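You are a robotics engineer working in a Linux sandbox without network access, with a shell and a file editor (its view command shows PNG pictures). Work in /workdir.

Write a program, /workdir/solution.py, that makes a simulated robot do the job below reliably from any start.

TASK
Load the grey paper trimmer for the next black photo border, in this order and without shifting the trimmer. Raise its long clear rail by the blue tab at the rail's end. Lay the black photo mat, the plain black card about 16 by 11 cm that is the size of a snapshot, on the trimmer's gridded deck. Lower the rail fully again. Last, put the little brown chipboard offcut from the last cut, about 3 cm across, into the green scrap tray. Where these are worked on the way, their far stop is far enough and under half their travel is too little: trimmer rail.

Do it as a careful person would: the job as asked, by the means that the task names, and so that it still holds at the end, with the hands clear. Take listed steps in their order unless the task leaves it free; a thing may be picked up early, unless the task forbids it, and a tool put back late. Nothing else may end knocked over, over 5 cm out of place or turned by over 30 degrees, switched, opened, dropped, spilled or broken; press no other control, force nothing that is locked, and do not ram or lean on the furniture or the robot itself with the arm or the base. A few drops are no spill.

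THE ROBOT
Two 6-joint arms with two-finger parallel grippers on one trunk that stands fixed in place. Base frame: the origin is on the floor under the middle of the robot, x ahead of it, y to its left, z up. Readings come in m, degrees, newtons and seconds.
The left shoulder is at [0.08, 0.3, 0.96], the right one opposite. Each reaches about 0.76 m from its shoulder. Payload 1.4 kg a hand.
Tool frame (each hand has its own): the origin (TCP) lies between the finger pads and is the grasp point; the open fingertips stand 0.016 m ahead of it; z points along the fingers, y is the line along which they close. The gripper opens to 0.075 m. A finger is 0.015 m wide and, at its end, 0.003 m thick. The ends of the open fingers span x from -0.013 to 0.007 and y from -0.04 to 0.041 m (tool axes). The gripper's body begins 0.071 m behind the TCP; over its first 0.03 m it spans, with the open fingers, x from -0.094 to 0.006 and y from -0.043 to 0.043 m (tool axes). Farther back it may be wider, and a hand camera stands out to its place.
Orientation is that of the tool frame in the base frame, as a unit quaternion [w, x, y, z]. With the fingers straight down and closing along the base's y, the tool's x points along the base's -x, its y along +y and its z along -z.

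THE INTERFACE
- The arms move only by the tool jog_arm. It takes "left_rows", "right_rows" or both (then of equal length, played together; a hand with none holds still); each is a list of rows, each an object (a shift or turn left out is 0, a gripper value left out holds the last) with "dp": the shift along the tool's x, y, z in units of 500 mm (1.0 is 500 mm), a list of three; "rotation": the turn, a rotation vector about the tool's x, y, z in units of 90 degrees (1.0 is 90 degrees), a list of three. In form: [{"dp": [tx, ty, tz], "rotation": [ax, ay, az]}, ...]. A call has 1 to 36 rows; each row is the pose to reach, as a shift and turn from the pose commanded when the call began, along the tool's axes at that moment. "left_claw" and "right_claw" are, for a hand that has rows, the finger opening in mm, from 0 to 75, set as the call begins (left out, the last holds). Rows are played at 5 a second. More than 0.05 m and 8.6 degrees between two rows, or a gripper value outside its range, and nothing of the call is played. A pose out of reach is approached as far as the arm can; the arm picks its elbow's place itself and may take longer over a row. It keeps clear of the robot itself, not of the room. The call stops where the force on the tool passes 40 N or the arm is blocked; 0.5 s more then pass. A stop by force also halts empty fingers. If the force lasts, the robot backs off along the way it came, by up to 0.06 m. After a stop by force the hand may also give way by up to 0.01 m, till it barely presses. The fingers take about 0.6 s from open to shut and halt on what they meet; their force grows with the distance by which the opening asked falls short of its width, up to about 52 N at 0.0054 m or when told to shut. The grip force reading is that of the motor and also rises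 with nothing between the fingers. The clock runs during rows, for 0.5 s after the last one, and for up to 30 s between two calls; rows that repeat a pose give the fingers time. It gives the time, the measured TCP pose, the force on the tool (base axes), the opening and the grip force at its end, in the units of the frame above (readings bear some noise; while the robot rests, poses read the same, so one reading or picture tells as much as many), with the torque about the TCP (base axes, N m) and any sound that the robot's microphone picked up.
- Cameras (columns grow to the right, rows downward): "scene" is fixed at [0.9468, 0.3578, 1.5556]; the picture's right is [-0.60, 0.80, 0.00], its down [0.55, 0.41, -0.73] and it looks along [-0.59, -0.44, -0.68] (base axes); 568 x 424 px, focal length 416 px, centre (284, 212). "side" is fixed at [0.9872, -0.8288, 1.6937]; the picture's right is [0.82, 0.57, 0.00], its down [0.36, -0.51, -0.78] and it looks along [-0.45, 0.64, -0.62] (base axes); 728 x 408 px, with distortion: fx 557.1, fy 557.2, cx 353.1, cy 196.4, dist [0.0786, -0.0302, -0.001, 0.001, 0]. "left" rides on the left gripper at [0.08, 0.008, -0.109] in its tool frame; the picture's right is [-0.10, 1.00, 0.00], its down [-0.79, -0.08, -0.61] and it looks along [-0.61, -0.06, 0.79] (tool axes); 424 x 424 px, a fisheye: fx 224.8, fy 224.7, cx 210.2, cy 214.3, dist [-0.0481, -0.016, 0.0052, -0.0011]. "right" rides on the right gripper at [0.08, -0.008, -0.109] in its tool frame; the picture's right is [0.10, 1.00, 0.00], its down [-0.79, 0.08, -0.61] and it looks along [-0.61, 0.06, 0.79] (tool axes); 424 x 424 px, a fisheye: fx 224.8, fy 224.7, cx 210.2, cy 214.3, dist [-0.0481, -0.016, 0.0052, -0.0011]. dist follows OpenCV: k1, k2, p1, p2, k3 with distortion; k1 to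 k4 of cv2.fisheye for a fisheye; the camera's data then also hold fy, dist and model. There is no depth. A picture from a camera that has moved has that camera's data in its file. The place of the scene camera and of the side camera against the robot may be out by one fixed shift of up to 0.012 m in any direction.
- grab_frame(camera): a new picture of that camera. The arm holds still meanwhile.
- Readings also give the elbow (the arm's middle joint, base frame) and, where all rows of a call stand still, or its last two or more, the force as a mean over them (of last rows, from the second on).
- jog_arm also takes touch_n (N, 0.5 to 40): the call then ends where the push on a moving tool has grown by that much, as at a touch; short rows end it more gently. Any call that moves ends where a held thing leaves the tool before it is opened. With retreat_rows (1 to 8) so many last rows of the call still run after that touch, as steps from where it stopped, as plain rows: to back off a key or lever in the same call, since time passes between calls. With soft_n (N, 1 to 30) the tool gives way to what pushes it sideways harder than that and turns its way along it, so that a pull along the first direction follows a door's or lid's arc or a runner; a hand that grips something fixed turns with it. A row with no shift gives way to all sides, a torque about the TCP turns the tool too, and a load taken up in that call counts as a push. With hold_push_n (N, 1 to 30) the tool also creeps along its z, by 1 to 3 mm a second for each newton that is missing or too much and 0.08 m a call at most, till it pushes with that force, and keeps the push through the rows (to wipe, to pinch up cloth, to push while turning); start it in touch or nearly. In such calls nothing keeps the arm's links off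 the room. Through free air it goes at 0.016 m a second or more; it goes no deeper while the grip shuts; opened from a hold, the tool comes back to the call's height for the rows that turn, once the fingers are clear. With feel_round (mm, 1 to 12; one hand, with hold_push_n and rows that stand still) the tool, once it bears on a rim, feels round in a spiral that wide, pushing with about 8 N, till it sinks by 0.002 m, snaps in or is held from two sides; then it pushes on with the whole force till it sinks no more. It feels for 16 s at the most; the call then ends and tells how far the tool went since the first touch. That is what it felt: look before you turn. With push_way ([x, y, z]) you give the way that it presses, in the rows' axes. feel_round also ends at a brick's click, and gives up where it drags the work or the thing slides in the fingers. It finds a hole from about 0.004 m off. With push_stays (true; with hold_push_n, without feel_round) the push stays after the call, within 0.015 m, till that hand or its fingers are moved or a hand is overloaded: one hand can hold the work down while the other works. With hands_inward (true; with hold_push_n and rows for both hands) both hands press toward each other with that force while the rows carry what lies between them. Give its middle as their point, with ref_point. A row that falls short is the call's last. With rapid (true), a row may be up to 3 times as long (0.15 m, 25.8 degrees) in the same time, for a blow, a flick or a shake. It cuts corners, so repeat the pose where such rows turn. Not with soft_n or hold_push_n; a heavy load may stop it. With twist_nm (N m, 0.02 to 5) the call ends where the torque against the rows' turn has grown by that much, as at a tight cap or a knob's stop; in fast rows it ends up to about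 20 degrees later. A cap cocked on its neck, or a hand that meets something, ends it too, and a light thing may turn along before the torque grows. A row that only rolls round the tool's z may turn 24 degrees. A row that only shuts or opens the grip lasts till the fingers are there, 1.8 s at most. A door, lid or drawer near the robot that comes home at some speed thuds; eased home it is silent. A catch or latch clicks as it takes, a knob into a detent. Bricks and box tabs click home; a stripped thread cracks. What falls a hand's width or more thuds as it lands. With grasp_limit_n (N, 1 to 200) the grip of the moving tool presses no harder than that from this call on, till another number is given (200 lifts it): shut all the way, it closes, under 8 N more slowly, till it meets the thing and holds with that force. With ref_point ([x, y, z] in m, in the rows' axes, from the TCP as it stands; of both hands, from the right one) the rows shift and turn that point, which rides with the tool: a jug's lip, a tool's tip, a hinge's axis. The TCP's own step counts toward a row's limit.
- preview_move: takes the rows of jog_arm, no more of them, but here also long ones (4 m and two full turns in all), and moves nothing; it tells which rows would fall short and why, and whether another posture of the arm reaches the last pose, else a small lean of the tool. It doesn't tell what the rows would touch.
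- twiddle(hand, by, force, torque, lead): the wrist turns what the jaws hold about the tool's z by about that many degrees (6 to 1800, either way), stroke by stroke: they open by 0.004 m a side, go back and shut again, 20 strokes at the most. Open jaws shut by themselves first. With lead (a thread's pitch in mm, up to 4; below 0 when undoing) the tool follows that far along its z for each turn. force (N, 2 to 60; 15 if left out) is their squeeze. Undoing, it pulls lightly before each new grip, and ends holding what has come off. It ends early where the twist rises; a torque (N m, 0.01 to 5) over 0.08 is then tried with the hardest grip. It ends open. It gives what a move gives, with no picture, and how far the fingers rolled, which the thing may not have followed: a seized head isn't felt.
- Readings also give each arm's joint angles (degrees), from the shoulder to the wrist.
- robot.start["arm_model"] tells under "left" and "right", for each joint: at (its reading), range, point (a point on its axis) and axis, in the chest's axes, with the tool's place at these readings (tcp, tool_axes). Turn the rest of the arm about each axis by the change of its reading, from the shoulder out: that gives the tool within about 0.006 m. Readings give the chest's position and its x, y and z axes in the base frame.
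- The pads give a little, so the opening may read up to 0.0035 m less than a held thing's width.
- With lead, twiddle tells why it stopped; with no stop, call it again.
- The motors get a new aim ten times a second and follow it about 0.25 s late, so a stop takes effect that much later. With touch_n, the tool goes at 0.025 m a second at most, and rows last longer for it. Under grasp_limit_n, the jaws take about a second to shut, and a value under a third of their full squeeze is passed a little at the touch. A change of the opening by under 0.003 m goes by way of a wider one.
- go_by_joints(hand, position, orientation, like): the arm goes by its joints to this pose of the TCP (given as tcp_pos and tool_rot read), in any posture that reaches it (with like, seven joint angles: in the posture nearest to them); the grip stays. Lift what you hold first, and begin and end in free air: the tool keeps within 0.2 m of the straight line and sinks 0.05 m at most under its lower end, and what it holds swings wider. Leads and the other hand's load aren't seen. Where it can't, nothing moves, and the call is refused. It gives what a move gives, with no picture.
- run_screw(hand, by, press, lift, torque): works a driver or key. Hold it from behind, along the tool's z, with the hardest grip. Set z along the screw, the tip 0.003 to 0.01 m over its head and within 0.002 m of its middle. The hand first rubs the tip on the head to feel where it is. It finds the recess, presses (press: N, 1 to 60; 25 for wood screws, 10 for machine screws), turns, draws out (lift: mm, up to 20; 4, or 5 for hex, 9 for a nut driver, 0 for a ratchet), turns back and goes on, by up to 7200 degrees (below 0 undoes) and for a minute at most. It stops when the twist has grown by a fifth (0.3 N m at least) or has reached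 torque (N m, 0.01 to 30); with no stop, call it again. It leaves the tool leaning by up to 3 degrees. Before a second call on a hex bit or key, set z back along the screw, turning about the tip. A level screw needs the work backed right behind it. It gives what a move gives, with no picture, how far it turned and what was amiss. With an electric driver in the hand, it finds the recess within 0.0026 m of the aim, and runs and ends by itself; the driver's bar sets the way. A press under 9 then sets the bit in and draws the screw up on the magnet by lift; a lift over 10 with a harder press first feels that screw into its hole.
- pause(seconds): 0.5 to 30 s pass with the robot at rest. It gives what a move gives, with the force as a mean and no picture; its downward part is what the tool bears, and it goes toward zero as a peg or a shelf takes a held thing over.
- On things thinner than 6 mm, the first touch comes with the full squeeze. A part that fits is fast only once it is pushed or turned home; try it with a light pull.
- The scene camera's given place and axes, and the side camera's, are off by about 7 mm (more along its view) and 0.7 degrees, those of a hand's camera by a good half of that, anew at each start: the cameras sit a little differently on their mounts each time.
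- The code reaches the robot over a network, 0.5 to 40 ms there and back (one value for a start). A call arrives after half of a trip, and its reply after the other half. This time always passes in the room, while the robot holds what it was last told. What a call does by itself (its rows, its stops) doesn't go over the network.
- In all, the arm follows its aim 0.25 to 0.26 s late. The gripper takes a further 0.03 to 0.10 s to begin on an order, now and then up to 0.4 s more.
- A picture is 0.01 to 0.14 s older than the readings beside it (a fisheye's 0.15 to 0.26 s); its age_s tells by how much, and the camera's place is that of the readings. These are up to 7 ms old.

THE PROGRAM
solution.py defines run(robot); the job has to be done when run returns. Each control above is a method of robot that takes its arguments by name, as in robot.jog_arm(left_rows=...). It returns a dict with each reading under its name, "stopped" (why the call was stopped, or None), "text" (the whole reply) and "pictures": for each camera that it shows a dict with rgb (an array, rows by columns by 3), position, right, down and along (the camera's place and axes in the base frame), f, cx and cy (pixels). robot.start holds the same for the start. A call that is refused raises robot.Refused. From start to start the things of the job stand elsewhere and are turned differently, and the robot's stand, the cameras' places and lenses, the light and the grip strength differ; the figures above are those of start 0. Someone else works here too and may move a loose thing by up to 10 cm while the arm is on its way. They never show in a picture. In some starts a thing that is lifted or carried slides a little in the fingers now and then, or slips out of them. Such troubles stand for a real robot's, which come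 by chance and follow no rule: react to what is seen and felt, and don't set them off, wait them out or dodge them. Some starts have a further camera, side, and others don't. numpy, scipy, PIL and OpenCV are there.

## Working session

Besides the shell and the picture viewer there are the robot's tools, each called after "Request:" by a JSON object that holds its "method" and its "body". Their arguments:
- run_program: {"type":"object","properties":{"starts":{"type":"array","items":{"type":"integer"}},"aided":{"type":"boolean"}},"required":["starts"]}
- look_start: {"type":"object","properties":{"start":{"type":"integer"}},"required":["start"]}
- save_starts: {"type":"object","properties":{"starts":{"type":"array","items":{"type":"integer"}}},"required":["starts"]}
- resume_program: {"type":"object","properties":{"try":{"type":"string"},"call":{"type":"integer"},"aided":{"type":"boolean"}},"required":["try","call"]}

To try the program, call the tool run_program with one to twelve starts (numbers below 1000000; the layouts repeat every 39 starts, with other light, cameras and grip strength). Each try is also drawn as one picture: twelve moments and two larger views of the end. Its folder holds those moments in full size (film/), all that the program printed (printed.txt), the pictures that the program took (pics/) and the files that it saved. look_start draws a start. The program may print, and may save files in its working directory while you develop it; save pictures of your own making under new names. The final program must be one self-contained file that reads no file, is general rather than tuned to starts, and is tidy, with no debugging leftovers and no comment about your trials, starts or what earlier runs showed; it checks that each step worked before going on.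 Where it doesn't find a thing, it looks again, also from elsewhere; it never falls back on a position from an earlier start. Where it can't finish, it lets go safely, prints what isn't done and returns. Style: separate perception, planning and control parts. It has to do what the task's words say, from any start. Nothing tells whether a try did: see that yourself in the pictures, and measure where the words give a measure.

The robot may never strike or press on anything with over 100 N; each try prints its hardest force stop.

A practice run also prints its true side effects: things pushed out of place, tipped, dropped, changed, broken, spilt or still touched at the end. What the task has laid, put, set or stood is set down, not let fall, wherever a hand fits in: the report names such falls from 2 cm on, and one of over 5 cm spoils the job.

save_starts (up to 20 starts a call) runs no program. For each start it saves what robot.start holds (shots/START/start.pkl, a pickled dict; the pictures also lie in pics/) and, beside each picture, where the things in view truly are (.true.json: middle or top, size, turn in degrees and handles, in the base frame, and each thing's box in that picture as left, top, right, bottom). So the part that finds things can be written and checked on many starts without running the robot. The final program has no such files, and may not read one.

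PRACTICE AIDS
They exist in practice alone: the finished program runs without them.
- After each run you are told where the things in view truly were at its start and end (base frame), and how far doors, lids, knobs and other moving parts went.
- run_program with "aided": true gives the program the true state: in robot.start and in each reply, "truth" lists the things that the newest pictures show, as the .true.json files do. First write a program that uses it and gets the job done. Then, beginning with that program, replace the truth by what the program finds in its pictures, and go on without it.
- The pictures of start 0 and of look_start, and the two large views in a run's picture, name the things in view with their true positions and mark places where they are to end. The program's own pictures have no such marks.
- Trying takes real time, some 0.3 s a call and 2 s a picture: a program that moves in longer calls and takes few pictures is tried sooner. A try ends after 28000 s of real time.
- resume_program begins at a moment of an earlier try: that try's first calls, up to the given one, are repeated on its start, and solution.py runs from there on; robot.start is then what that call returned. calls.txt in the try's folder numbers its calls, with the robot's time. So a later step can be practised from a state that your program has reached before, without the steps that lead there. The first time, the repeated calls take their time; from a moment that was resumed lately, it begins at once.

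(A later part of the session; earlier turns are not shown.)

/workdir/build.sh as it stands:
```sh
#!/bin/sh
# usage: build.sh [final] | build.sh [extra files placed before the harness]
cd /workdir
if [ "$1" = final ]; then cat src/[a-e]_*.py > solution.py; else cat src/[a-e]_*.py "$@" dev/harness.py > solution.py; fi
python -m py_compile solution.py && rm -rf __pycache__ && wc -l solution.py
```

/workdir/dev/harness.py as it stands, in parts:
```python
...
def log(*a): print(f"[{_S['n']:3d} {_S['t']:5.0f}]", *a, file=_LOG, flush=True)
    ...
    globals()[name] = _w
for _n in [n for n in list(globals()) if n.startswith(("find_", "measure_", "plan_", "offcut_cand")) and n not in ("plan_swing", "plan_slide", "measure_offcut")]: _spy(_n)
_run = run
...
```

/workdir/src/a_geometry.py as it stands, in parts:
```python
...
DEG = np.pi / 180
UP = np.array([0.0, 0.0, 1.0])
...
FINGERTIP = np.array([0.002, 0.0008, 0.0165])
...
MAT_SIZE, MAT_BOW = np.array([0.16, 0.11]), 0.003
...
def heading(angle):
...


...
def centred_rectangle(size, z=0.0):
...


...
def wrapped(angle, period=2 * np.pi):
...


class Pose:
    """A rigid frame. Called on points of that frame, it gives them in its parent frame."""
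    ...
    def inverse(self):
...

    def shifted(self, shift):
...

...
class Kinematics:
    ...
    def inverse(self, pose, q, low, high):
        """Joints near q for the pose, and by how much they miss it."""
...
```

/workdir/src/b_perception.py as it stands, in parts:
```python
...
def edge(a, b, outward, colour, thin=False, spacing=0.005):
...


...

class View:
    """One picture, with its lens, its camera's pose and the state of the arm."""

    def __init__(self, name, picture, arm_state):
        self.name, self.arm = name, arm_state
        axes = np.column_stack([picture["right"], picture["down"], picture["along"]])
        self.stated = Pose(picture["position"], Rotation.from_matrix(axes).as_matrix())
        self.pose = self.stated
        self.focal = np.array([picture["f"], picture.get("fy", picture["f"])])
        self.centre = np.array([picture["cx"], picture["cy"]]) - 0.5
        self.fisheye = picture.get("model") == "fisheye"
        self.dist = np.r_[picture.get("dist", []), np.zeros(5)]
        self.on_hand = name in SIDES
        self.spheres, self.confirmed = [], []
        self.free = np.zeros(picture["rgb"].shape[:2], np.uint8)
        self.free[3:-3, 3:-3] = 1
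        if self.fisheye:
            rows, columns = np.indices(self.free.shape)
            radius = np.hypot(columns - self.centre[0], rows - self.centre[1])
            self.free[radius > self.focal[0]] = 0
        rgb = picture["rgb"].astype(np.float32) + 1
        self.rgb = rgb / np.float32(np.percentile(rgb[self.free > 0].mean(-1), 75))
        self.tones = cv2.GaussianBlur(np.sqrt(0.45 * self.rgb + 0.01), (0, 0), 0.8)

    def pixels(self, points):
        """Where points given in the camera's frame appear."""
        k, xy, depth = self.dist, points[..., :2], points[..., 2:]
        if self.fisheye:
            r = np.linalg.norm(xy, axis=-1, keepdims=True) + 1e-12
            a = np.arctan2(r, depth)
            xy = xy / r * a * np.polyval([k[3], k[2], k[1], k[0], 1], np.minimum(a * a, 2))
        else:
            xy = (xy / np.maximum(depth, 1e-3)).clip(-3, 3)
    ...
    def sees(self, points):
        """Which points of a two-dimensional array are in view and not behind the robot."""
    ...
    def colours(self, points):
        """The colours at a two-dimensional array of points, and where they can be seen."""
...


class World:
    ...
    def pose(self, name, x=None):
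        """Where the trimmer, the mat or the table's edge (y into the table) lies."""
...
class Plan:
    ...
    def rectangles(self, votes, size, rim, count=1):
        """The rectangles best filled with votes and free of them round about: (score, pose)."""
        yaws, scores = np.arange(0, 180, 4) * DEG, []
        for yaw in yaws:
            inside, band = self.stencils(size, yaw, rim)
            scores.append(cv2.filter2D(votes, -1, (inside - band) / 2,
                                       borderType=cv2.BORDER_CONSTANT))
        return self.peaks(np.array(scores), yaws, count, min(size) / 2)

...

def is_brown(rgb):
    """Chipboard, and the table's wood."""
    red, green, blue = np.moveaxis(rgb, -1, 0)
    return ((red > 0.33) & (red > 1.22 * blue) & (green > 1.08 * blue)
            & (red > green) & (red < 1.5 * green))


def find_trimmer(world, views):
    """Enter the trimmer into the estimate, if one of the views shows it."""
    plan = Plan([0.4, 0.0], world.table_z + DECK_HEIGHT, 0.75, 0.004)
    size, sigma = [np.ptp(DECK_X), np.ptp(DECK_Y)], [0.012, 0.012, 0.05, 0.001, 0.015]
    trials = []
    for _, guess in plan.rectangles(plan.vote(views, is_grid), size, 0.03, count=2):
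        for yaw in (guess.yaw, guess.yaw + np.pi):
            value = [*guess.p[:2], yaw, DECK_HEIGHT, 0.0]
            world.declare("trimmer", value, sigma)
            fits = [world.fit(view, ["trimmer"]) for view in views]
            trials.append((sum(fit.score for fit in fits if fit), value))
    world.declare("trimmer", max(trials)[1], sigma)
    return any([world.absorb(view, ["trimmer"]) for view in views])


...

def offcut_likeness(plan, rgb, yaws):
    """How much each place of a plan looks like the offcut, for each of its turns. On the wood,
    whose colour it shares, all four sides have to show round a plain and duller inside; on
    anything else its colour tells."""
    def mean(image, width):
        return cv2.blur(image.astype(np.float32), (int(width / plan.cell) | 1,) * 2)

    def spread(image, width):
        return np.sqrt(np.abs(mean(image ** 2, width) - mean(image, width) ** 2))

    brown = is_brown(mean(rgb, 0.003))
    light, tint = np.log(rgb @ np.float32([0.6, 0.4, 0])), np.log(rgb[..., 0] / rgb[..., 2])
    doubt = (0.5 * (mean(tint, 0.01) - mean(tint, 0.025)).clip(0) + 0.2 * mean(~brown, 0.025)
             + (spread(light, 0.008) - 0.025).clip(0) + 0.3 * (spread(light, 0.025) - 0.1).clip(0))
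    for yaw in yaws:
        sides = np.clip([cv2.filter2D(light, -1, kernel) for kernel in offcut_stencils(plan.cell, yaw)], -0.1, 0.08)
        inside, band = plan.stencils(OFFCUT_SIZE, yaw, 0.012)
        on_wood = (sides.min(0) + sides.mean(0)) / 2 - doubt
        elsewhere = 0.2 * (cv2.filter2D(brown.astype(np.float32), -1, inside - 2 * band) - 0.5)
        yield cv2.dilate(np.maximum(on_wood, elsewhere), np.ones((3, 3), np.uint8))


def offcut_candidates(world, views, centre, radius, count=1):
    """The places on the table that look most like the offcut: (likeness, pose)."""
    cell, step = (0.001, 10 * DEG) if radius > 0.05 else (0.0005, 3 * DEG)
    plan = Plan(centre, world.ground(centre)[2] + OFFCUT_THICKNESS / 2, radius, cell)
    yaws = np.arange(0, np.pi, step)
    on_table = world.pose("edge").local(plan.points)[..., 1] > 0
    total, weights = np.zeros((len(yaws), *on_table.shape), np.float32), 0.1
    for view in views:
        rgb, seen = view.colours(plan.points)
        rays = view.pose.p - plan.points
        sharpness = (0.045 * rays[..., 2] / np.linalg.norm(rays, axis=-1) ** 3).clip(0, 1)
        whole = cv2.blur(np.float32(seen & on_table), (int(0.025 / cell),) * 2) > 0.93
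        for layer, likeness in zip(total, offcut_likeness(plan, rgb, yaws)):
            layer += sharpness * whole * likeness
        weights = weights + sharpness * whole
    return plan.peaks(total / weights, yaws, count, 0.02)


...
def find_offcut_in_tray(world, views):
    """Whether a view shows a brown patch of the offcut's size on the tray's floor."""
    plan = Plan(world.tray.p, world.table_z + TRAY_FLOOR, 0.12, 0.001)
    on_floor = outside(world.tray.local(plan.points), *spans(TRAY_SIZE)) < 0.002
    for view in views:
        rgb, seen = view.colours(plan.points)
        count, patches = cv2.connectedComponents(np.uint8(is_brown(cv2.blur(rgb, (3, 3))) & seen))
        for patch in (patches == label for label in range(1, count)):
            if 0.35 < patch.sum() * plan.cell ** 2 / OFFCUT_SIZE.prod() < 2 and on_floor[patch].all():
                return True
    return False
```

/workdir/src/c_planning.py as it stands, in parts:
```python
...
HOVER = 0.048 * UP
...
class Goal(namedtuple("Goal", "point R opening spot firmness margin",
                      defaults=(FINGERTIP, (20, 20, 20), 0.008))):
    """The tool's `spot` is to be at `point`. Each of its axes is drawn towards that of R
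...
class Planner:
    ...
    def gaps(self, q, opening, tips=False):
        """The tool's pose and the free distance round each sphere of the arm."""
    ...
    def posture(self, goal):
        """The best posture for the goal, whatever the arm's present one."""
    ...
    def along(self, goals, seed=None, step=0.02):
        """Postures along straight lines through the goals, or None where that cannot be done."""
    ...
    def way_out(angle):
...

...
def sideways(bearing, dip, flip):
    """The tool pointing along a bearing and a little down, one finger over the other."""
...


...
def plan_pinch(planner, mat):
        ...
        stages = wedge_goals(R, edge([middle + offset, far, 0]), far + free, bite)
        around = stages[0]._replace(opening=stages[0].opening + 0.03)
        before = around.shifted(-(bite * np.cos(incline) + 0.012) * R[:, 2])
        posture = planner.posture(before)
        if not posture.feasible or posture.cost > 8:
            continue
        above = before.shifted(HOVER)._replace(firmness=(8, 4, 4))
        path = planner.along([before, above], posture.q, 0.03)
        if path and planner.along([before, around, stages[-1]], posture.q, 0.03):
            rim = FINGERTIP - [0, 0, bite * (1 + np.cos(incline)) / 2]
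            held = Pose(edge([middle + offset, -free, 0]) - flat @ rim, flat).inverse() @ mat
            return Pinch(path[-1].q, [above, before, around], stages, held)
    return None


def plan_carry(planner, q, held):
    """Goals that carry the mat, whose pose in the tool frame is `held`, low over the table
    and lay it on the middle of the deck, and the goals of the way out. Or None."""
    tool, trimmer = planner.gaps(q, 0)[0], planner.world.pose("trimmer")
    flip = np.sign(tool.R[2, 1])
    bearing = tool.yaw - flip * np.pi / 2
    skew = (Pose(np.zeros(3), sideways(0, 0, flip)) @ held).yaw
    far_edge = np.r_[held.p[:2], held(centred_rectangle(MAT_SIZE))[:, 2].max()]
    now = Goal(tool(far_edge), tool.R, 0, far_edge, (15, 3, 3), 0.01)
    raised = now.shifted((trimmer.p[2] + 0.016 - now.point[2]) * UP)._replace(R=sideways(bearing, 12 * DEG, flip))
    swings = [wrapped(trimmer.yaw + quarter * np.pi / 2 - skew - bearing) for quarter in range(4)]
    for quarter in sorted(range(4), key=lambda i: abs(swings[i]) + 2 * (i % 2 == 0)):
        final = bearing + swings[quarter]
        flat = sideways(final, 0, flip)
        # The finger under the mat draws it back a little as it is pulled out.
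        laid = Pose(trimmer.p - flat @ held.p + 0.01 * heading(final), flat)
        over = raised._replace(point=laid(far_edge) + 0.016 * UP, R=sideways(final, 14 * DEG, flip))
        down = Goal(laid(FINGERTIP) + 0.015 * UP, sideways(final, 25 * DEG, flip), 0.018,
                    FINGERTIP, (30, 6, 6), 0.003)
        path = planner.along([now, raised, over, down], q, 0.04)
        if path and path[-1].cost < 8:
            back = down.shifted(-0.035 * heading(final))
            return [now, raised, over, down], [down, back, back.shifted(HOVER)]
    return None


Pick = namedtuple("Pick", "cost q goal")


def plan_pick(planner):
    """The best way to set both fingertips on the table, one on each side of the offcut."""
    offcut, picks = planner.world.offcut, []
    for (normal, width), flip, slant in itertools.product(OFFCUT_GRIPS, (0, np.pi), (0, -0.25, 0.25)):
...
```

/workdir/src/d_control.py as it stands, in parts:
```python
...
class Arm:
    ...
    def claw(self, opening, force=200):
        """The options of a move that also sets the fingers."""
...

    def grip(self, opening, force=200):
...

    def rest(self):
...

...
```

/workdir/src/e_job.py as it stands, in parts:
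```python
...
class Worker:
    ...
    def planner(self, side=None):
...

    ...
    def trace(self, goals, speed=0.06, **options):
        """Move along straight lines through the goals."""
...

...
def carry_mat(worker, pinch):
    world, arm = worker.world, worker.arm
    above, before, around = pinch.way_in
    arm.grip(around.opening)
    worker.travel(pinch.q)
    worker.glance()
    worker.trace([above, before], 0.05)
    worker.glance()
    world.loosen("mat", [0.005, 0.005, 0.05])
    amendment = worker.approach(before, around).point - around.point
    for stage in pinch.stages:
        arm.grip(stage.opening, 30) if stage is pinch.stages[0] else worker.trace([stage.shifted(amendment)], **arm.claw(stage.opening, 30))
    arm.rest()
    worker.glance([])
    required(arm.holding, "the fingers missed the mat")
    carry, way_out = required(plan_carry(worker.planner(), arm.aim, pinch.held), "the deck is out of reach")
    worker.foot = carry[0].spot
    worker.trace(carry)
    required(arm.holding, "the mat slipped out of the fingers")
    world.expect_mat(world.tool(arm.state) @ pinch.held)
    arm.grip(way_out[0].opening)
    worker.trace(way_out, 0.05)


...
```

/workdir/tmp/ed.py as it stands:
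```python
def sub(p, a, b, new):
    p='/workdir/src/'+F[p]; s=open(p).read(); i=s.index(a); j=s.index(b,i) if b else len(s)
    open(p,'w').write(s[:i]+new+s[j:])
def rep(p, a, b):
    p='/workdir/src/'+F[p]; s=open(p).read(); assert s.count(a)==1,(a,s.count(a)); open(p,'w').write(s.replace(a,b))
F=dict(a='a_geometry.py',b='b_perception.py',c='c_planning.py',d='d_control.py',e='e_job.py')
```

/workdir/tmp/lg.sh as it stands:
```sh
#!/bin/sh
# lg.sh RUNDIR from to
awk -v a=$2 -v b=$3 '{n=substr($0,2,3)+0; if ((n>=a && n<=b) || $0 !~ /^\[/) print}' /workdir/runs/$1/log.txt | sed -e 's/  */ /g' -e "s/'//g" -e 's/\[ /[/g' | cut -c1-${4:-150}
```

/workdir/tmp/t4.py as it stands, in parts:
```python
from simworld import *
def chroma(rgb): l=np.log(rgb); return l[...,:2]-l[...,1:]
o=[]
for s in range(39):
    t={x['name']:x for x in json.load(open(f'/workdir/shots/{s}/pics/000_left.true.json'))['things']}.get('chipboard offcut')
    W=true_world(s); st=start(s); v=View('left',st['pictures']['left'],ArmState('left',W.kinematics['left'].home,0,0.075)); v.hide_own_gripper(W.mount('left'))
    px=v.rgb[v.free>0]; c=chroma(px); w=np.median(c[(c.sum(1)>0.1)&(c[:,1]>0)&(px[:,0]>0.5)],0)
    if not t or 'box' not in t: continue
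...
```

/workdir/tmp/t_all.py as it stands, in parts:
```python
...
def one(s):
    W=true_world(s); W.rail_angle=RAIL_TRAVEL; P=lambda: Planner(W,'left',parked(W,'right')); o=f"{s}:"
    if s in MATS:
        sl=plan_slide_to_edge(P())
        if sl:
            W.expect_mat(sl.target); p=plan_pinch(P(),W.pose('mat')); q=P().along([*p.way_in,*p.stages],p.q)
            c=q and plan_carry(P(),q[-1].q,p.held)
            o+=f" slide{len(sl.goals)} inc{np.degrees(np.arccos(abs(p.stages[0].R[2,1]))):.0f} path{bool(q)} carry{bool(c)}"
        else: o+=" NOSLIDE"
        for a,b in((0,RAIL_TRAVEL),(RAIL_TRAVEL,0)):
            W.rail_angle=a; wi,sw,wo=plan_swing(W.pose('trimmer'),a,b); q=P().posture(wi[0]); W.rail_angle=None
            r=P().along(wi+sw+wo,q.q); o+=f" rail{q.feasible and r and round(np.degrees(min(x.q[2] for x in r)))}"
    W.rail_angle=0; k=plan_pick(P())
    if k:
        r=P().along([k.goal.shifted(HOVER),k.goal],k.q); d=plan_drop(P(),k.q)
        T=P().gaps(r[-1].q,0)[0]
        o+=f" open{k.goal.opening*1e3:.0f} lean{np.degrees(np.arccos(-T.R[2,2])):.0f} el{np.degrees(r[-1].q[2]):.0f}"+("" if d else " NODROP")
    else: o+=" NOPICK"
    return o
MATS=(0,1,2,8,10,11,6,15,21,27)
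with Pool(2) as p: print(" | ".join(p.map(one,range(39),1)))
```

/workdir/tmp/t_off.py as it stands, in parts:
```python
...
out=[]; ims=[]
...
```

```bash
cd /workdir/tmp && python - <<'E'
from ed import *
sub('b','def is_brown','def find_trimmer','')
rep('b','''class View:
''','''def chroma(rgb):
    return -np.diff(np.log(rgb), axis=-1)


class View:
''')
rep('b','''(0, 0), 0.8)

''','''(0, 0), 0.8)
        hues = chroma(self.rgb[(self.free > 0) & (self.rgb[..., 0] > 0.5)])
        warmth = hues.sum(1) * (hues[:, 1] > 0)
        self.wood = np.median(hues[warmth >= 0.6 * np.percentile(warmth, 90)], axis=0)

    def unlike_wood(self, rgb):
        """How far colours are from that of the wood, which is also the chipboard's."""
        return np.linalg.norm(chroma(rgb) - self.wood, axis=-1) + (rgb[..., 0] < 0.3)

''')
rep('b','def offcut_likeness(plan, rgb, yaws):','def offcut_likeness(plan, view, yaws):')
sub('b','    brown = is_brown(mean','    for yaw in yaws:\n        sides','''    rgb = view.colours(plan.points)[0]
    brown, light = view.unlike_wood(mean(rgb, 0.003)) < 0.15, np.log(rgb @ np.float32([0.6, 0.4, 0]))
    doubt = (0.3 * (view.unlike_wood(mean(rgb, 0.009)) - 0.05).clip(0) + 0.2 * mean(~brown, 0.025)
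             + (spread(light, 0.008) - 0.025).clip(0) + 0.3 * (spread(light, 0.025) - 0.1).clip(0))
''')
rep('b','round a plain and duller inside','round a plain inside')
rep('b','''        rgb, seen = view.colours(plan.points)
        rays = view.pose.p - plan.points
''','''        seen, rays = view.sees(plan.points), view.pose.p - plan.points
''')
rep('b','offcut_likeness(plan, rgb, yaws)','offcut_likeness(plan, view, yaws)')
rep('b','''        count, patches = cv2.connectedComponents(np.uint8(is_brown(cv2.blur(rgb, (3, 3))) & seen))
''','''        brown = seen & (view.unlike_wood(cv2.blur(rgb, (3, 3))) < 0.23)
        count, patches = cv2.connectedComponents(np.uint8(brown))
''')
sub('c','def plan_carry','Pick = namedtuple','''def plan_carry(planner, q, held):
    """Goals that carry the mat, whose pose in the tool frame is `held`, low over the table
    until it touches the middle of the deck, and those that let it down and leave. Or None."""
    tool, trimmer = planner.gaps(q, 0)[0], planner.world.pose("trimmer")
    flip = np.sign(tool.R[2, 1])
    bearing = tool.yaw - flip * np.pi / 2
    skew = (Pose(np.zeros(3), sideways(0, 0, flip)) @ held).yaw
    far_side = np.r_[held.p[:2], held(centred_rectangle(MAT_SIZE))[:, 2].max()]
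    now = Goal(tool(far_side), tool.R, 0, far_side, (15, 3, 3), 0.01)
    raised = now._replace(point=np.r_[now.point[:2], trimmer.p[2] + 0.016],
                          R=sideways(bearing, 12 * DEG, flip))
    options = []
    for quarter in range(4):
        swing = wrapped(trimmer.yaw + quarter * np.pi / 2 - skew - bearing)
        ahead, flat = heading(bearing + swing), sideways(bearing + swing, 0, flip)
        # The finger under the mat draws it back a little as it is pulled out.
        laid = Pose(trimmer.p - flat @ held.p + 0.008 * ahead, flat)
        over = raised._replace(point=laid(far_side) + 0.016 * UP,
                               R=sideways(bearing + swing, 14 * DEG, flip))
        down = Goal(laid(FINGERTIP) + 0.015 * UP, sideways(bearing + swing, 25 * DEG, flip), 0.018,
                    FINGERTIP, (30, 6, 6), 0.003)
        path = planner.along([now, raised, over, down], q, 0.04)
        if path and path[-1].cost < 35:
            R = planner.gaps(path[-1].q, 0)[0].R
            height = (far_side - FINGERTIP)[2] * np.sin(np.arcsin(-R[2, 2]) - 15 * DEG)
            touching, back = down.shifted(max(height - 0.015, 0) * UP), down.shifted(-0.035 * ahead)
            cost = path[-1].cost + 2 * abs(swing) + 5 * (quarter % 2 == 0)
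            options.append((cost, [now, raised, over, touching], [touching, down, back, back.shifted(HOVER)]))
    return min(options, key=lambda option: option[0])[1:] if options else None


''')
rep('c','''        if path and planner.along([before, around, stages[-1]], posture.q, 0.03):
            rim = FINGERTIP - [0, 0, bite * (1 + np.cos(incline)) / 2]
            held = Pose(edge([middle + offset, -free, 0]) - flat @ rim, flat).inverse() @ mat
            return''','''        taken = path and planner.along([before, around, stages[-1]], posture.q, 0.03)
        rim = FINGERTIP - [0, 0, bite * (1 + np.cos(incline)) / 2]
        held = Pose(edge([middle + offset, -free, 0]) - flat @ rim, flat).inverse() @ mat
        if taken and plan_carry(planner, taken[-1].q, held):
            return''')
rep('e','''    arm.grip(way_out[0].opening)
    worker.trace(way_out, 0.05)
''','''    worker.trace(way_out[:2], 0.1, **arm.claw(way_out[0].opening))
    arm.rest()
    worker.trace(way_out[1:], 0.05)
''')
E
sed -i 's/carry{bool(c)}"/carry{c and round((c[1][0].point-c[1][1].point)[2]*1e3)}"/; s/range(39),1/MATS,1/' t_all.py; time python t_all.py; python t_off.py; cd ..; sed -i 's/"measure_offcut")\]/"find_offcut")]/' dev/harness.py; ./build.sh
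```

```text
0: slide2 inc52 pathTrue carry0 rail30 rail28 open26 lean0 el54 | 1: slide2 inc52 pathTrue carry0 rail42 rail43 open26 lean0 el134 | 2: slide2 inc52 pathTrue carry0 rail41 rail42 open26 lean0 el79 | 8: slide2 inc24 pathTrue carry0 rail26 rail26 open26 lean19 el44 | 10: slide2 inc43 pathTrue carry0 rail38 rail38 open26 lean0 el86 | 11: slide2 inc34 pathTrue carry0 rail36 rail36 open26 lean0 el91 | 6: slide2 inc12 pathTrue carry36 rail72 rail77 open26 lean0 el139 | 15: slide2 inc12 pathTrue carry68 rail67 rail71 open26 lean0 el130 | 21: slide2 inc12 pathTrue carry1 rail55 rail61 open26 lean0 el120 | 27: slide2 inc52 pathTrue carry0 rail41 rail42 open26 lean0 el124
0:24 23 | 1:71* 21 | 2:65* 26 | 3:57* 22 | 4:26 21 | 5:58* 25 | 6:23 12 | 7:41* 22 | 8:46* 26 | 9:51* 26 | 10:23 19 | 11:67* 22 | 12:57* 20 | 13:17 16 | 14:46* 24 | 15:68* 24 | 16:54* 19 | 17:53* 22 | 18:22 21 | 19:46* 21 | 20:67* 40 | 21:71* 25 | 22:60* 23 | 23:22 21 | 24:23 19 | 25:63* 24 | 26:51* 19 | 27:69* 20 | 28:20 17 | 29:54* 26 | 30:64* 23 | 31:48* 23 | 32:26 23 | 33:21 16 | 34:58* 18 | 35:54* 27 | 36:57* 22 | 37:69* 23 | 38:65* 29 2.256061553955078
1723 solution.py
real	1m33.494s
user	2m48.086s
sys	0m0.243s
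```

```bash
cd /workdir/tmp && python - <<'E'
from ed import *
rep('c','FINGERTIP, (30, 6, 6), 0.003)','FINGERTIP, (18, 6, 6), 0.003)')
rep('c','path[-1].cost < 35','path[-1].cost < 20')
E
sed -i 's/^MATS=.*/MATS=(6,15,21,0)/' t_all.py; time python t_all.py; cd ..; ./build.sh
```

```text
6: slide2 inc12 pathTrue carry36 rail72 rail77 open26 lean0 el139 | 15: slide2 inc12 pathTrue carry5 rail67 rail71 open26 lean0 el130 | 21: slide2 inc12 pathTrue carry1 rail55 rail61 open26 lean0 el120 | 0: slide2 inc52 pathTrue carry0 rail30 rail28 open26 lean0 el54
1723 solution.py
real	0m37.280s
user	1m8.683s
sys	0m0.184s
```

Request:
{"method": "run_program", "body": {"starts": [0,15,6,23], "aided": true}}

```text
start 0: the program ran to its end; ended at 314 s after 137 calls; force stops 0; side effects: none; picture: runs/013_start0/film.png
truly, at the start (base frame, m): trimmer rail middle [0.595, -0.143, 0.774], turned to -0.0 degrees (shut 0.0, open 100.0); black photo mat middle [0.417, 0.092, 0.762], its own corners [[0.323, 0.113, 0.76], [0.432, -0.004, 0.76], [0.512, 0.071, 0.76], [0.403, 0.188, 0.76]], 100% lying open; trimmer deck top [0.563, -0.097, 0.771], turned -45.0 degrees; chipboard offcut middle [0.488, 0.142, 0.761], turned -38.0 degrees; green scrap tray middle [0.563, 0.191, 0.775], turned -51.0 degrees; hills snapshot middle [0.428, 0.357, 0.762], its own corners [[0.339, 0.379, 0.76], [0.441, 0.267, 0.76], [0.516, 0.335, 0.76], [0.415, 0.448, 0.76]], 100% lying open; beach snapshot middle [0.283, 0.255, 0.762], its own corners [[0.192, 0.266, 0.76], [0.307, 0.166, 0.76], [0.374, 0.243, 0.76], [0.259, 0.343, 0.761]], 100% lying open; rubber brayer middle [0.388, 0.495, 0.772], turned -42.0 degrees; journal card middle [0.513, 0.491, 0.761], its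 own corners [[0.45, 0.479, 0.76], [0.506, 0.428, 0.76], [0.575, 0.504, 0.76], [0.519, 0.555, 0.76]], 100% lying open; rubber roller middle [0.438, 0.552, 0.776], turned to -0.1 degrees (shut 0.0, open 360.0); paper trimmer middle [0.563, -0.091, 0.77], turned -45.0 degrees; narrow black mat middle [0.597, 0.477, 0.761], its own corners [[0.515, 0.41, 0.76], [0.536, 0.391, 0.76], [0.68, 0.544, 0.76], [0.659, 0.564, 0.76]], 100% lying open; swing-out ruler middle [0.496, -0.008, 0.768], turned to 0.0 degrees (shut 0.0, open 90.0); fern card middle [0.72, 0.225, 0.763], its own corners [[0.671, 0.185, 0.76], [0.744, 0.166, 0.763], [0.77, 0.264, 0.762], [0.697, 0.284, 0.76]], 100% lying open; cream card blank middle [0.569, 0.654, 0.762], its own corners [[0.557, 0.564, 0.76], [0.658, 0.672, 0.76], [0.581, 0.744, 0.76], [0.48, 0.636, 0.76]], 100% lying open; width stop middle [0.689, 0.011, 0.779], slid to 0.0 (shut 0.0, open 0.09)
truly, at the end (base frame, m): trimmer rail middle [0.596, -0.144, 0.774], turned to 0.1 degrees (shut 0.0, open 100.0); black photo mat middle [0.56, -0.101, 0.772], its own corners [[0.583, -0.006, 0.773], [0.464, -0.113, 0.769], [0.537, -0.195, 0.77], [0.656, -0.088, 0.773]], 100% lying open; trimmer deck top [0.564, -0.098, 0.771], turned -45.0 degrees; chipboard offcut middle [0.561, 0.188, 0.765], turned -31.0 degrees; green scrap tray middle [0.563, 0.19, 0.775], turned -51.0 degrees; rubber brayer middle [0.388, 0.495, 0.772], turned -42.0 degrees; rubber roller middle [0.438, 0.552, 0.776], turned to -0.1 degrees (shut 0.0, open 360.0); hills snapshot middle [0.428, 0.357, 0.762], its own corners [[0.339, 0.379, 0.76], [0.441, 0.267, 0.76], [0.516, 0.335, 0.76], [0.415, 0.448, 0.76]], 100% lying open; journal card middle [0.513, 0.491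, 0.761], its own corners [[0.45, 0.479, 0.76], [0.506, 0.428, 0.76], [0.575, 0.504, 0.76], [0.519, 0.555, 0.76]], 100% lying open; beach snapshot middle [0.283, 0.255, 0.762], its own corners [[0.192, 0.266, 0.76], [0.307, 0.166, 0.76], [0.374, 0.243, 0.76], [0.259, 0.343, 0.761]], 100% lying open
truly, parts that move: trimmer rail turns from 0 (shut) to 100 (open) degrees: -0 at the start, -0 to 99.4 on the way, 0.1 at the end; rubber roller turns from 0 (shut) to 360 (open) degrees: -0.1 at the start, -0.1 to -0.1 on the way, -0.1 at the end; swing-out ruler turns from 0 (shut) to 90 (open) degrees: 0 at the start, 0 to 0 on the way, 0 at the end; width stop slides from 0 (shut) to 90 (open) mm: 0 at the start, 0 to 0 on the way, 0 at the end

start 15: the program ran to its end; ended at 379 s after 160 calls; force stops 0; side effects: none; picture: runs/013_start15/film.png
truly, at the start (base frame, m): trimmer rail middle [0.472, 0.42, 0.774], turned to -0.0 degrees (shut 0.0, open 100.0); black photo mat middle [0.18, 0.46, 0.762], its own corners [[0.098, 0.408, 0.76], [0.258, 0.402, 0.76], [0.262, 0.512, 0.76], [0.102, 0.518, 0.76]], 100% lying open; trimmer deck top [0.417, 0.43, 0.771], turned 0.0 degrees; chipboard offcut middle [0.034, 0.555, 0.761], turned -35.0 degrees; green scrap tray middle [0.182, 0.654, 0.775], turned 174.0 degrees; fern card middle [0.3, 0.768, 0.763], its own corners [[0.293, 0.705, 0.76], [0.359, 0.743, 0.763], [0.308, 0.831, 0.762], [0.242, 0.793, 0.76]], 100% lying open; hills snapshot middle [0.0, 0.655, 0.762], its own corners [[-0.078, 0.608, 0.76], [0.073, 0.6, 0.76], [0.078, 0.702, 0.76], [-0.073, 0.71, 0.76]], 100% lying open; swing-out ruler middle [0.307, 0.445, 0.768], turned to 0.0 degrees (shut 0.0, open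 90.0); width stop middle [0.43, 0.595, 0.779], slid to 0.0 (shut 0.0, open 0.09); black feather die-cut middle [0.35, 0.822, 0.763], turned 20.0 degrees; beach snapshot middle [-0.03, 0.48, 0.762], its own corners [[-0.102, 0.424, 0.76], [0.049, 0.434, 0.76], [0.042, 0.536, 0.76], [-0.109, 0.526, 0.761]], 100% lying open; narrow black mat middle [0.035, 0.86, 0.761], its own corners [[0.024, 0.755, 0.76], [0.053, 0.756, 0.76], [0.046, 0.965, 0.76], [0.017, 0.964, 0.76]], 100% lying open; black compass die-cut middle [0.367, 0.852, 0.763], turned -3.0 degrees; black wheel die-cut middle [0.354, 0.885, 0.763], turned 0.0 degrees; paper trimmer middle [0.412, 0.434, 0.77], turned 0.0 degrees; black arrow die-cut middle [0.341, 0.906, 0.763], turned 50.0 degrees
truly, at the end (base frame, m): trimmer rail middle [0.472, 0.421, 0.774], turned to 0.1 degrees (shut 0.0, open 100.0); black photo mat middle [0.414, 0.449, 0.772], its own corners [[0.468, 0.368, 0.77], [0.471, 0.528, 0.774], [0.361, 0.53, 0.774], [0.358, 0.37, 0.77]], 100% lying open; trimmer deck top [0.416, 0.431, 0.771], turned 0.0 degrees; chipboard offcut middle [0.181, 0.653, 0.765], turned -57.0 degrees; green scrap tray middle [0.182, 0.654, 0.775], turned 175.0 degrees; swing-out ruler middle [0.307, 0.447, 0.768], turned to 0.0 degrees (shut 0.0, open 90.0); width stop middle [0.43, 0.596, 0.779], slid to 0.0 (shut 0.0, open 0.09); paper trimmer middle [0.412, 0.435, 0.77], turned 0.0 degrees; fern card middle [0.3, 0.768, 0.763], its own corners [[0.293, 0.705, 0.76], [0.359, 0.743, 0.763], [0.308, 0.831, 0.762], [0.242, 0.793, 0.76]], 100% lying open
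truly, parts that move: trimmer rail turns from 0 (shut) to 100 (open) degrees: -0 at the start, -0 to 100 on the way, 0.1 at the end; swing-out ruler turns from 0 (shut) to 90 (open) degrees: 0 at the start, 0 to 0 on the way, 0 at the end; width stop slides from 0 (shut) to 90 (open) mm: 0 at the start, 0 to 0 on the way, 0 at the end; rubber roller turns from 0 (shut) to 360 (open) degrees: -0.1 at the start, -0.1 to -0.1 on the way, -0.1 at the end

start 6: the program ran to its end; ended at 542 s after 244 calls; force stops 0; side effects: none; picture: runs/013_start6/film.png
truly, at the start (base frame, m): trimmer rail middle [0.522, 0.37, 0.774], turned to -0.0 degrees (shut 0.0, open 100.0); black photo mat middle [0.23, 0.41, 0.762], its own corners [[0.148, 0.358, 0.76], [0.308, 0.352, 0.76], [0.312, 0.462, 0.76], [0.152, 0.468, 0.76]], 100% lying open; trimmer deck top [0.467, 0.38, 0.771], turned 0.0 degrees; chipboard offcut middle [0.146, 0.483, 0.761], turned 60.0 degrees; green scrap tray middle [0.202, 0.605, 0.775], turned -68.0 degrees; swing-out ruler middle [0.357, 0.395, 0.768], turned to 0.0 degrees (shut 0.0, open 90.0); paper trimmer middle [0.462, 0.384, 0.77], turned 0.0 degrees; width stop middle [0.48, 0.545, 0.779], slid to 0.0 (shut 0.0, open 0.09); beach snapshot middle [0.02, 0.43, 0.762], its own corners [[-0.052, 0.374, 0.76], [0.099, 0.384, 0.76], [0.092, 0.486, 0.76], [-0.059, 0.476, 0.761]], 100% lying open; fern card middle [0.35, 0.718, 0.763], its own corners [[0.343, 0.655, 0.76], [0.409, 0.693, 0.763], [0.358, 0.781, 0.762], [0.292, 0.743, 0.76]], 100% lying open
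truly, at the end (base frame, m): trimmer rail middle [0.523, 0.37, 0.774], turned to 0.1 degrees (shut 0.0, open 100.0); black photo mat middle [0.462, 0.401, 0.772], its own corners [[0.381, 0.348, 0.771], [0.541, 0.344, 0.771], [0.544, 0.453, 0.773], [0.384, 0.458, 0.773]], 100% lying open; trimmer deck top [0.468, 0.38, 0.771], turned 0.0 degrees; chipboard offcut middle [0.151, 0.475, 0.761], turned 27.0 degrees; green scrap tray middle [0.202, 0.605, 0.775], turned -68.0 degrees; fern card middle [0.35, 0.718, 0.763], its own corners [[0.343, 0.655, 0.76], [0.409, 0.693, 0.763], [0.358, 0.781, 0.762], [0.292, 0.743, 0.76]], 100% lying open; hills snapshot middle [0.05, 0.605, 0.762], its own corners [[-0.028, 0.558, 0.76], [0.123, 0.55, 0.76], [0.128, 0.652, 0.76], [-0.023, 0.66, 0.76]], 100% lying open; swing-out ruler middle [0.358, 0.394, 0.768], turned to 0.0 degrees (shut 0.0, open 90.0); width stop middle [0.48, 0.545, 0.779], slid to 0.0 (shut 0.0, open 0.09); black feather die-cut middle [0.4, 0.772, 0.763], turned 20.0 degrees; beach snapshot middle [0.02, 0.43, 0.762], its own corners [[-0.052, 0.374, 0.76], [0.099, 0.384, 0.76], [0.092, 0.486, 0.76], [-0.059, 0.476, 0.761]], 100% lying open; narrow black mat middle [0.085, 0.81, 0.761], its own corners [[0.074, 0.705, 0.76], [0.103, 0.706, 0.76], [0.096, 0.915, 0.76], [0.067, 0.914, 0.76]], 100% lying open; journal card middle [0.015, 0.76, 0.761], its own corners [[-0.021, 0.707, 0.76], [0.055, 0.711, 0.76], [0.05, 0.813, 0.76], [-0.026, 0.809, 0.76]], 100% lying open; black compass die-cut middle [0.417, 0.802, 0.763], turned -3.0 degrees; paper trimmer middle [0.463, 0.383, 0.77], turned 0.0 degrees; black wheel die-cut middle [0.404, 0.835, 0.763], turned 0.0 degrees
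truly, parts that move: trimmer rail turns from 0 (shut) to 100 (open) degrees: -0 at the start, -0 to 99.7 on the way, 0.1 at the end; swing-out ruler turns from 0 (shut) to 90 (open) degrees: 0 at the start, 0 to 0 on the way, 0 at the end; width stop slides from 0 (shut) to 90 (open) mm: 0 at the start, 0 to 0 on the way, 0 at the end; rubber roller turns from 0 (shut) to 360 (open) degrees: -0.1 at the start, -0.1 to -0.1 on the way, -0.1 at the end
Not done: put the offcut into the tray
Stopped because the offcut has been moved

start 23: the program ran to its end; ended at 321 s after 136 calls; force stops 0; side effects: none; picture: runs/013_start23/film.png
truly, at the start (base frame, m): trimmer rail middle [0.631, -0.037, 0.774], turned to -0.0 degrees (shut 0.0, open 100.0); black photo mat middle [0.453, 0.198, 0.762], its own corners [[0.358, 0.219, 0.76], [0.467, 0.102, 0.76], [0.547, 0.177, 0.76], [0.438, 0.294, 0.76]], 100% lying open; trimmer deck top [0.599, 0.009, 0.771], turned -45.0 degrees; chipboard offcut middle [0.552, 0.225, 0.761], turned -46.0 degrees; green scrap tray middle [0.623, 0.428, 0.775], turned -137.0 degrees; beach snapshot middle [0.318, 0.361, 0.762], its own corners [[0.227, 0.372, 0.76], [0.342, 0.272, 0.76], [0.409, 0.349, 0.76], [0.294, 0.449, 0.761]], 100% lying open; hills snapshot middle [0.463, 0.463, 0.762], its own corners [[0.375, 0.485, 0.76], [0.476, 0.373, 0.76], [0.552, 0.441, 0.76], [0.45, 0.554, 0.76]], 100% lying open; swing-out ruler middle [0.532, 0.098, 0.768], turned to 0.0 degrees (shut 0.0, open 90.0); rubber brayer middle [0.424, 0.601, 0.772], turned -42.0 degrees; journal card middle [0.548, 0.598, 0.761], its own corners [[0.486, 0.585, 0.76], [0.542, 0.534, 0.76], [0.61, 0.61, 0.76], [0.554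, 0.661, 0.76]], 100% lying open; paper trimmer middle [0.598, 0.015, 0.77], turned -45.0 degrees; fern card middle [0.756, 0.331, 0.763], its own corners [[0.706, 0.291, 0.76], [0.779, 0.272, 0.763], [0.805, 0.37, 0.762], [0.732, 0.39, 0.76]], 100% lying open; rubber roller middle [0.474, 0.658, 0.776], turned to -0.1 degrees (shut 0.0, open 360.0); width stop middle [0.725, 0.117, 0.779], slid to 0.0 (shut 0.0, open 0.09); narrow black mat middle [0.633, 0.583, 0.761], its own corners [[0.551, 0.516, 0.76], [0.572, 0.497, 0.76], [0.715, 0.65, 0.76], [0.694, 0.67, 0.76]], 100% lying open; black feather die-cut middle [0.828, 0.334, 0.763], turned -25.0 degrees
truly, at the end (base frame, m): trimmer rail middle [0.631, -0.038, 0.774], turned to 0.1 degrees (shut 0.0, open 100.0); black photo mat middle [0.6, 0.007, 0.772], its own corners [[0.619, 0.102, 0.774], [0.504, -0.01, 0.77], [0.581, -0.089, 0.77], [0.695, 0.023, 0.773]], 100% lying open; trimmer deck top [0.599, 0.009, 0.771], turned -45.0 degrees; chipboard offcut middle [0.621, 0.423, 0.765], turned -24.0 degrees; green scrap tray middle [0.621, 0.424, 0.775], turned -137.0 degrees; rubber brayer middle [0.424, 0.601, 0.772], turned -42.0 degrees; beach snapshot middle [0.318, 0.361, 0.762], its own corners [[0.227, 0.372, 0.76], [0.342, 0.272, 0.76], [0.409, 0.349, 0.76], [0.294, 0.449, 0.761]], 100% lying open; hills snapshot middle [0.463, 0.463, 0.762], its own corners [[0.375, 0.485, 0.76], [0.476, 0.373, 0.76], [0.552, 0.441, 0.76], [0.45, 0.554, 0.76]], 100% lying open; rubber roller middle [0.474, 0.658, 0.776], turned to -0.1 degrees (shut 0.0, open 360.0)
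truly, parts that move: trimmer rail turns from 0 (shut) to 100 (open) degrees: -0 at the start, -0 to 98.7 on the way, 0.1 at the end; swing-out ruler turns from 0 (shut) to 90 (open) degrees: 0 at the start, 0 to 0 on the way, 0 at the end; rubber roller turns from 0 (shut) to 360 (open) degrees: -0.1 at the start, -0.1 to -0.1 on the way, -0.1 at the end; width stop slides from 0 (shut) to 90 (open) mm: 0 at the start, 0 to 0 on the way, 0 at the end
```

```bash
cd /workdir; grep -h SETBACK runs/013*/log.txt; tmp/lg.sh 013_start6 105 175 120 | grep "offcut\|plan_" | grep -v look_at; echo; tmp/lg.sh 013_start23 108 136 120 | grep -v "absorb\|look_at"; for s in 0 15; do tmp/lg.sh 013_start$s 0 300 120 | grep offcut_c; done
```

```text
[ 65   159] SETBACK a move is out of reach
[125   306] SETBACK the offcut has been moved
[139   334] SETBACK the offcut has been moved
[160   376] SETBACK a move was cut short
[175   403] SETBACK the offcut has been moved
[195   443] SETBACK the fingers missed the offcut
[210   473] SETBACK the offcut has been moved
[224   502] SETBACK the offcut has been moved
[238   531] SETBACK the offcut has been moved
[117 288] find_offcut_in_tray => False 0.1s
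[119 291] offcut_candidates => ((0.048, P[-322. 104.1] 50), (0.027, P[-362. 93.4] -0), (0.025, P[-509.4 199.2] 170)) 1.8
[123 302] offcut_candidates => ((0.036, P[-352.7 69.9] 150)) 1.6s
[123 302] plan_pick => (6.652, [-1.2 0. 2.5 0.7 1.6 -0.1], G90) 1.3s
[124 306] bin_offcut>pick_offcut>travel l tip [-345.8 86.1 50.2] miss [7.1 15.9 2.2] F [0.8, 4.6, -0.3] w 74.6 0.0 
[125 306] offcut_candidates => ((0.000, P[-387.8 35.1] -0)) 0.8s
[125 306] SETBACK the offcut has been moved
[131 314] find_offcut_in_tray => False 0.1s
[133 318] offcut_candidates => ((0.051, P[-321.5 103.7] 60), (0.025, P[-509. 198.6] 170), (0.024, P[-362.5 103.9] -0)) 1
[137 328] offcut_candidates => ((0.039, P[-342.7 69.3] 150)) 1.8s
[137 328] plan_pick => (7.953, [-1.1 0. 2.5 0.7 1.6 -0. ], G90) 1.7s
[138 334] bin_offcut>pick_offcut>travel l tip [-336.5 84.3 51.6] miss [6.4 14.6 3.6] F [0.3, 1.5, 0.3] w 74.6 0.0 
[139 334] offcut_candidates => ((0.000, P[-377.8 34.5] -0)) 0.9s
[139 334] SETBACK the offcut has been moved
[145 342] find_offcut_in_tray => False 0.1s
[147 346] offcut_candidates => ((0.056, P[-321.5 104.1] 60), (0.026, P[-381.4 120.4] 90), (0.023, P[-508. 198.1] 170)) 1
[151 356] offcut_candidates => ((0.039, P[-321.5 102.6] 63)) 1.6s
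[151 356] plan_pick => (1.080, [-1.1 0.1 2.4 0.7 1.6 0. ], G90) 1.3s
[152 362] bin_offcut>pick_offcut>travel l tip [-311. 113.7 51.6] miss [10.3 10.9 3.7] F [0.8, 2.6, -1.2] w 74.6 0.0 
[153 362] offcut_candidates => ((0.060, P[-321. 106.1] 57)) 0.9s
[154 365] bin_offcut>pick_offcut>grip l tip [-311.2 114.3 51.5] miss [10. 11.5 3.6] F [0.9, 2.5, -0.3] w 26.6 0.1 
[155 367] bin_offcut>pick_offcut>approach>trace l tip [-310. 117.9 22.7] miss [10.5 11.7 3.5] F [0.3, 0.4, 2.5] w 26.6 0
[156 370] bin_offcut>pick_offcut>approach>trace l tip [-313.2 114. 1.1] miss [11.4 11.8 3.9] F [0.1, 0.0, 1.0] w 26.6 0.
[157 371] bin_offcut>pick_offcut>trace l tip [-313.1 114.2 0.8] miss [11.4 12. 3.6] F [2.1, 0.5, 2.3] w 26.6 0.0 
[159 374] bin_offcut>pick_offcut>grip l tip [-314.6 114.7 0.3] miss [9.9 12.4 3.1] F [0.7, 0.8, 3.2] w 12.0 12.1 
[160 376] bin_offcut>pick_offcut>trace l tip [-312.5 115.6 44.2] miss [8.9 12.7 -3.7] F [0.8, -0.8, 1.0] w 0.0 16.6 STOP
[165 384] TRUE chipboard offcut {centre: [0.149, 0.481, 0.761], yaw: 39.0, tilt: 0}
[167 384] find_offcut_in_tray => False 0.1s
[169 388] offcut_candidates => ((0.050, P[-319. 103.1] 30), (0.029, P[-538.8 324.1] 60), (0.024, P[-507.5 199. ] 170)) 1
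[173 398] offcut_candidates => ((0.038, P[-338.7 69.2] 150)) 1.8s
[173 398] plan_pick => (8.788, [-1.1 0. 2.5 0.7 1.6 -0. ], G90) 1.4s
[174 403] bin_offcut>pick_offcut>travel l tip [-335.5 87.2 52.5] miss [3.4 17.4 4.7] F [0.9, 1.4, 0.2] w 75.0 0.0 
[175 403] offcut_candidates => ((0.017, P[-336.5 103.6] 177)) 0.8s
[175 403] SETBACK the offcut has been moved

[108 267] find_tray => True 0.9s
[108 267] find_offcut_in_tray => False 0.1s
[110 271] offcut_candidates => ((0.065, P[-188.3 121. ] 185), (0.025, P[-257.1 72.6] 175), (0.022, P[-353.6 145.9] 165))
[114 279] offcut_candidates => ((0.068, P[-187.1 120.7] 180)) 1.4s
[114 279] plan_pick => (1.083, [0.2 1.1 0.8 1.1 1.6 -0.6], G90) 1.1s
[115 284] bin_offcut>pick_offcut>travel l tip [-187.9 119.4 46.1] miss [-1.5 -0.6 -2.4] F [-11.9, 1.9, -1.2] w 75.0 0.0 
[116 284] offcut_candidates => ((0.060, P[-186.4 119.9] 180)) 0.9s
[117 287] bin_offcut>pick_offcut>grip l tip [-186.4 120.5 47.8] miss [-0.1 0.4 -0.6] F [2.2, -0.7, 0.5] w 26.0 0.1 
[118 289] bin_offcut>pick_offcut>approach>trace l tip [-188.1 119.4 15.9] miss [-1.3 -1.9 -3.8] F [-3.2, 1.5, 0.6] w 26.
[119 291] bin_offcut>pick_offcut>approach>trace l tip [-186.6 119.2 0.8] miss [-1.2 -2. -2.3] F [-6.3, 1.9, 0.9] w 26.0 
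[120 293] bin_offcut>pick_offcut>trace l tip [-186.3 120.1 -0.9] miss [-0.9 -1.7 -3.9] F [-8.0, 1.5, 1.6] w 26.0 0.0 
[122 295] bin_offcut>pick_offcut>grip l tip [-185.2 117.9 -0.7] miss [-0.7 -2.8 -3.7] F [-0.1, 0.3, 3.3] w 12.8 7.8 
[123 298] bin_offcut>pick_offcut>trace l tip [-184.7 120.2 47.6] miss [1.7 0.3 -0. ] F [8.1, -2.5, -0.5] w 12.8 7.9 
[123 298] plan_drop => (G86, G86, G86) 0.3s
[124 303] bin_offcut>trace l tip [-277.8 316.2 48.3] miss [2. 1.4 0.3] F [-7.2, -1.9, -0.3] w 12.8 8.3 
[125 303] TRUE chipboard offcut {centre: [0.623, 0.425, 0.81], yaw: -28.0, tilt: 20}
[127 303] find_tray => True 0.9s
[128 307] bin_offcut>trace l tip [-279.2 314.7 5.5] miss [2. -0.8 0.4] F [-9.7, -1.6, 2.1] w 12.8 8.5 
[129 309] bin_offcut>grip l tip [-279.3 315.7 5.8] miss [2.2 0. 0.7] F [-9.9, -1.8, 0.6] w 22.9 0.0 
[130 312] bin_offcut>trace l tip [-280. 314.6 44.8] miss [-0.1 0.1 -2.9] F [2.4, 1.3, -1.9] w 22.9 0.0 
[133 316] TRUE chipboard offcut {centre: [0.621, 0.423, 0.765], yaw: -24.0, tilt: 0}
[133 316] TRUE green scrap tray {centre: [0.621, 0.424, 0.775], yaw: -137.0, tilt: 0}
[135 316] find_tray => True 1.0s
[135 316] find_offcut_in_tray => True 0.0s
[136 321] travel l tip [-598.5 118.6 332.4] miss [1.6 -1.6 -0.4] F [1.4, 2.5, 3.3] w 75.0 0.0 
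[136 321] END cpu 64
[18 37] offcut_candidates => ((0.020, P[-284.3 106.9] 155)) 1.1s
[20 51] offcut_candidates => ((0.068, P[-224.6 115.9] 185), (0.023, P[-239.4 129.4] 85), (0.023, P[-106.4 275. ] 95)) 1.
[24 59] offcut_candidates => ((0.055, P[-224.3 115.4] 189)) 1.8s
[111 265] offcut_candidates => ((0.050, P[-224.8 117.2] 184), (0.023, P[-346.1 145.4] 174), (0.023, P[-264.1 73.1] 164))
[115 274] offcut_candidates => ((0.058, P[-224.5 117.4] 188)) 1.7s
[117 279] offcut_candidates => ((0.048, P[-224.1 115.6] 188)) 1.0s
[18 31] offcut_candidates => ((0.068, P[-383.5 125.7] 150)) 1.1s
[20 46] offcut_candidates => ((0.068, P[-382.4 125.7] 150), (0.026, P[-359.4 69.7] 160), (0.024, P[-495.4 156.7] 170)) 1
[24 54] offcut_candidates => ((0.075, P[-381.9 126.7] 153)) 1.6s
[134 326] offcut_candidates => ((0.069, P[-382.8 123.1] 150), (0.025, P[-542.3 67.8] 150), (0.024, P[-360.3 64.3] 170)) 
[138 334] offcut_candidates => ((0.075, P[-383.2 123.1] 150)) 1.7s
[140 342] offcut_candidates => ((0.073, P[-385.2 119.1] 138)) 0.8s
```

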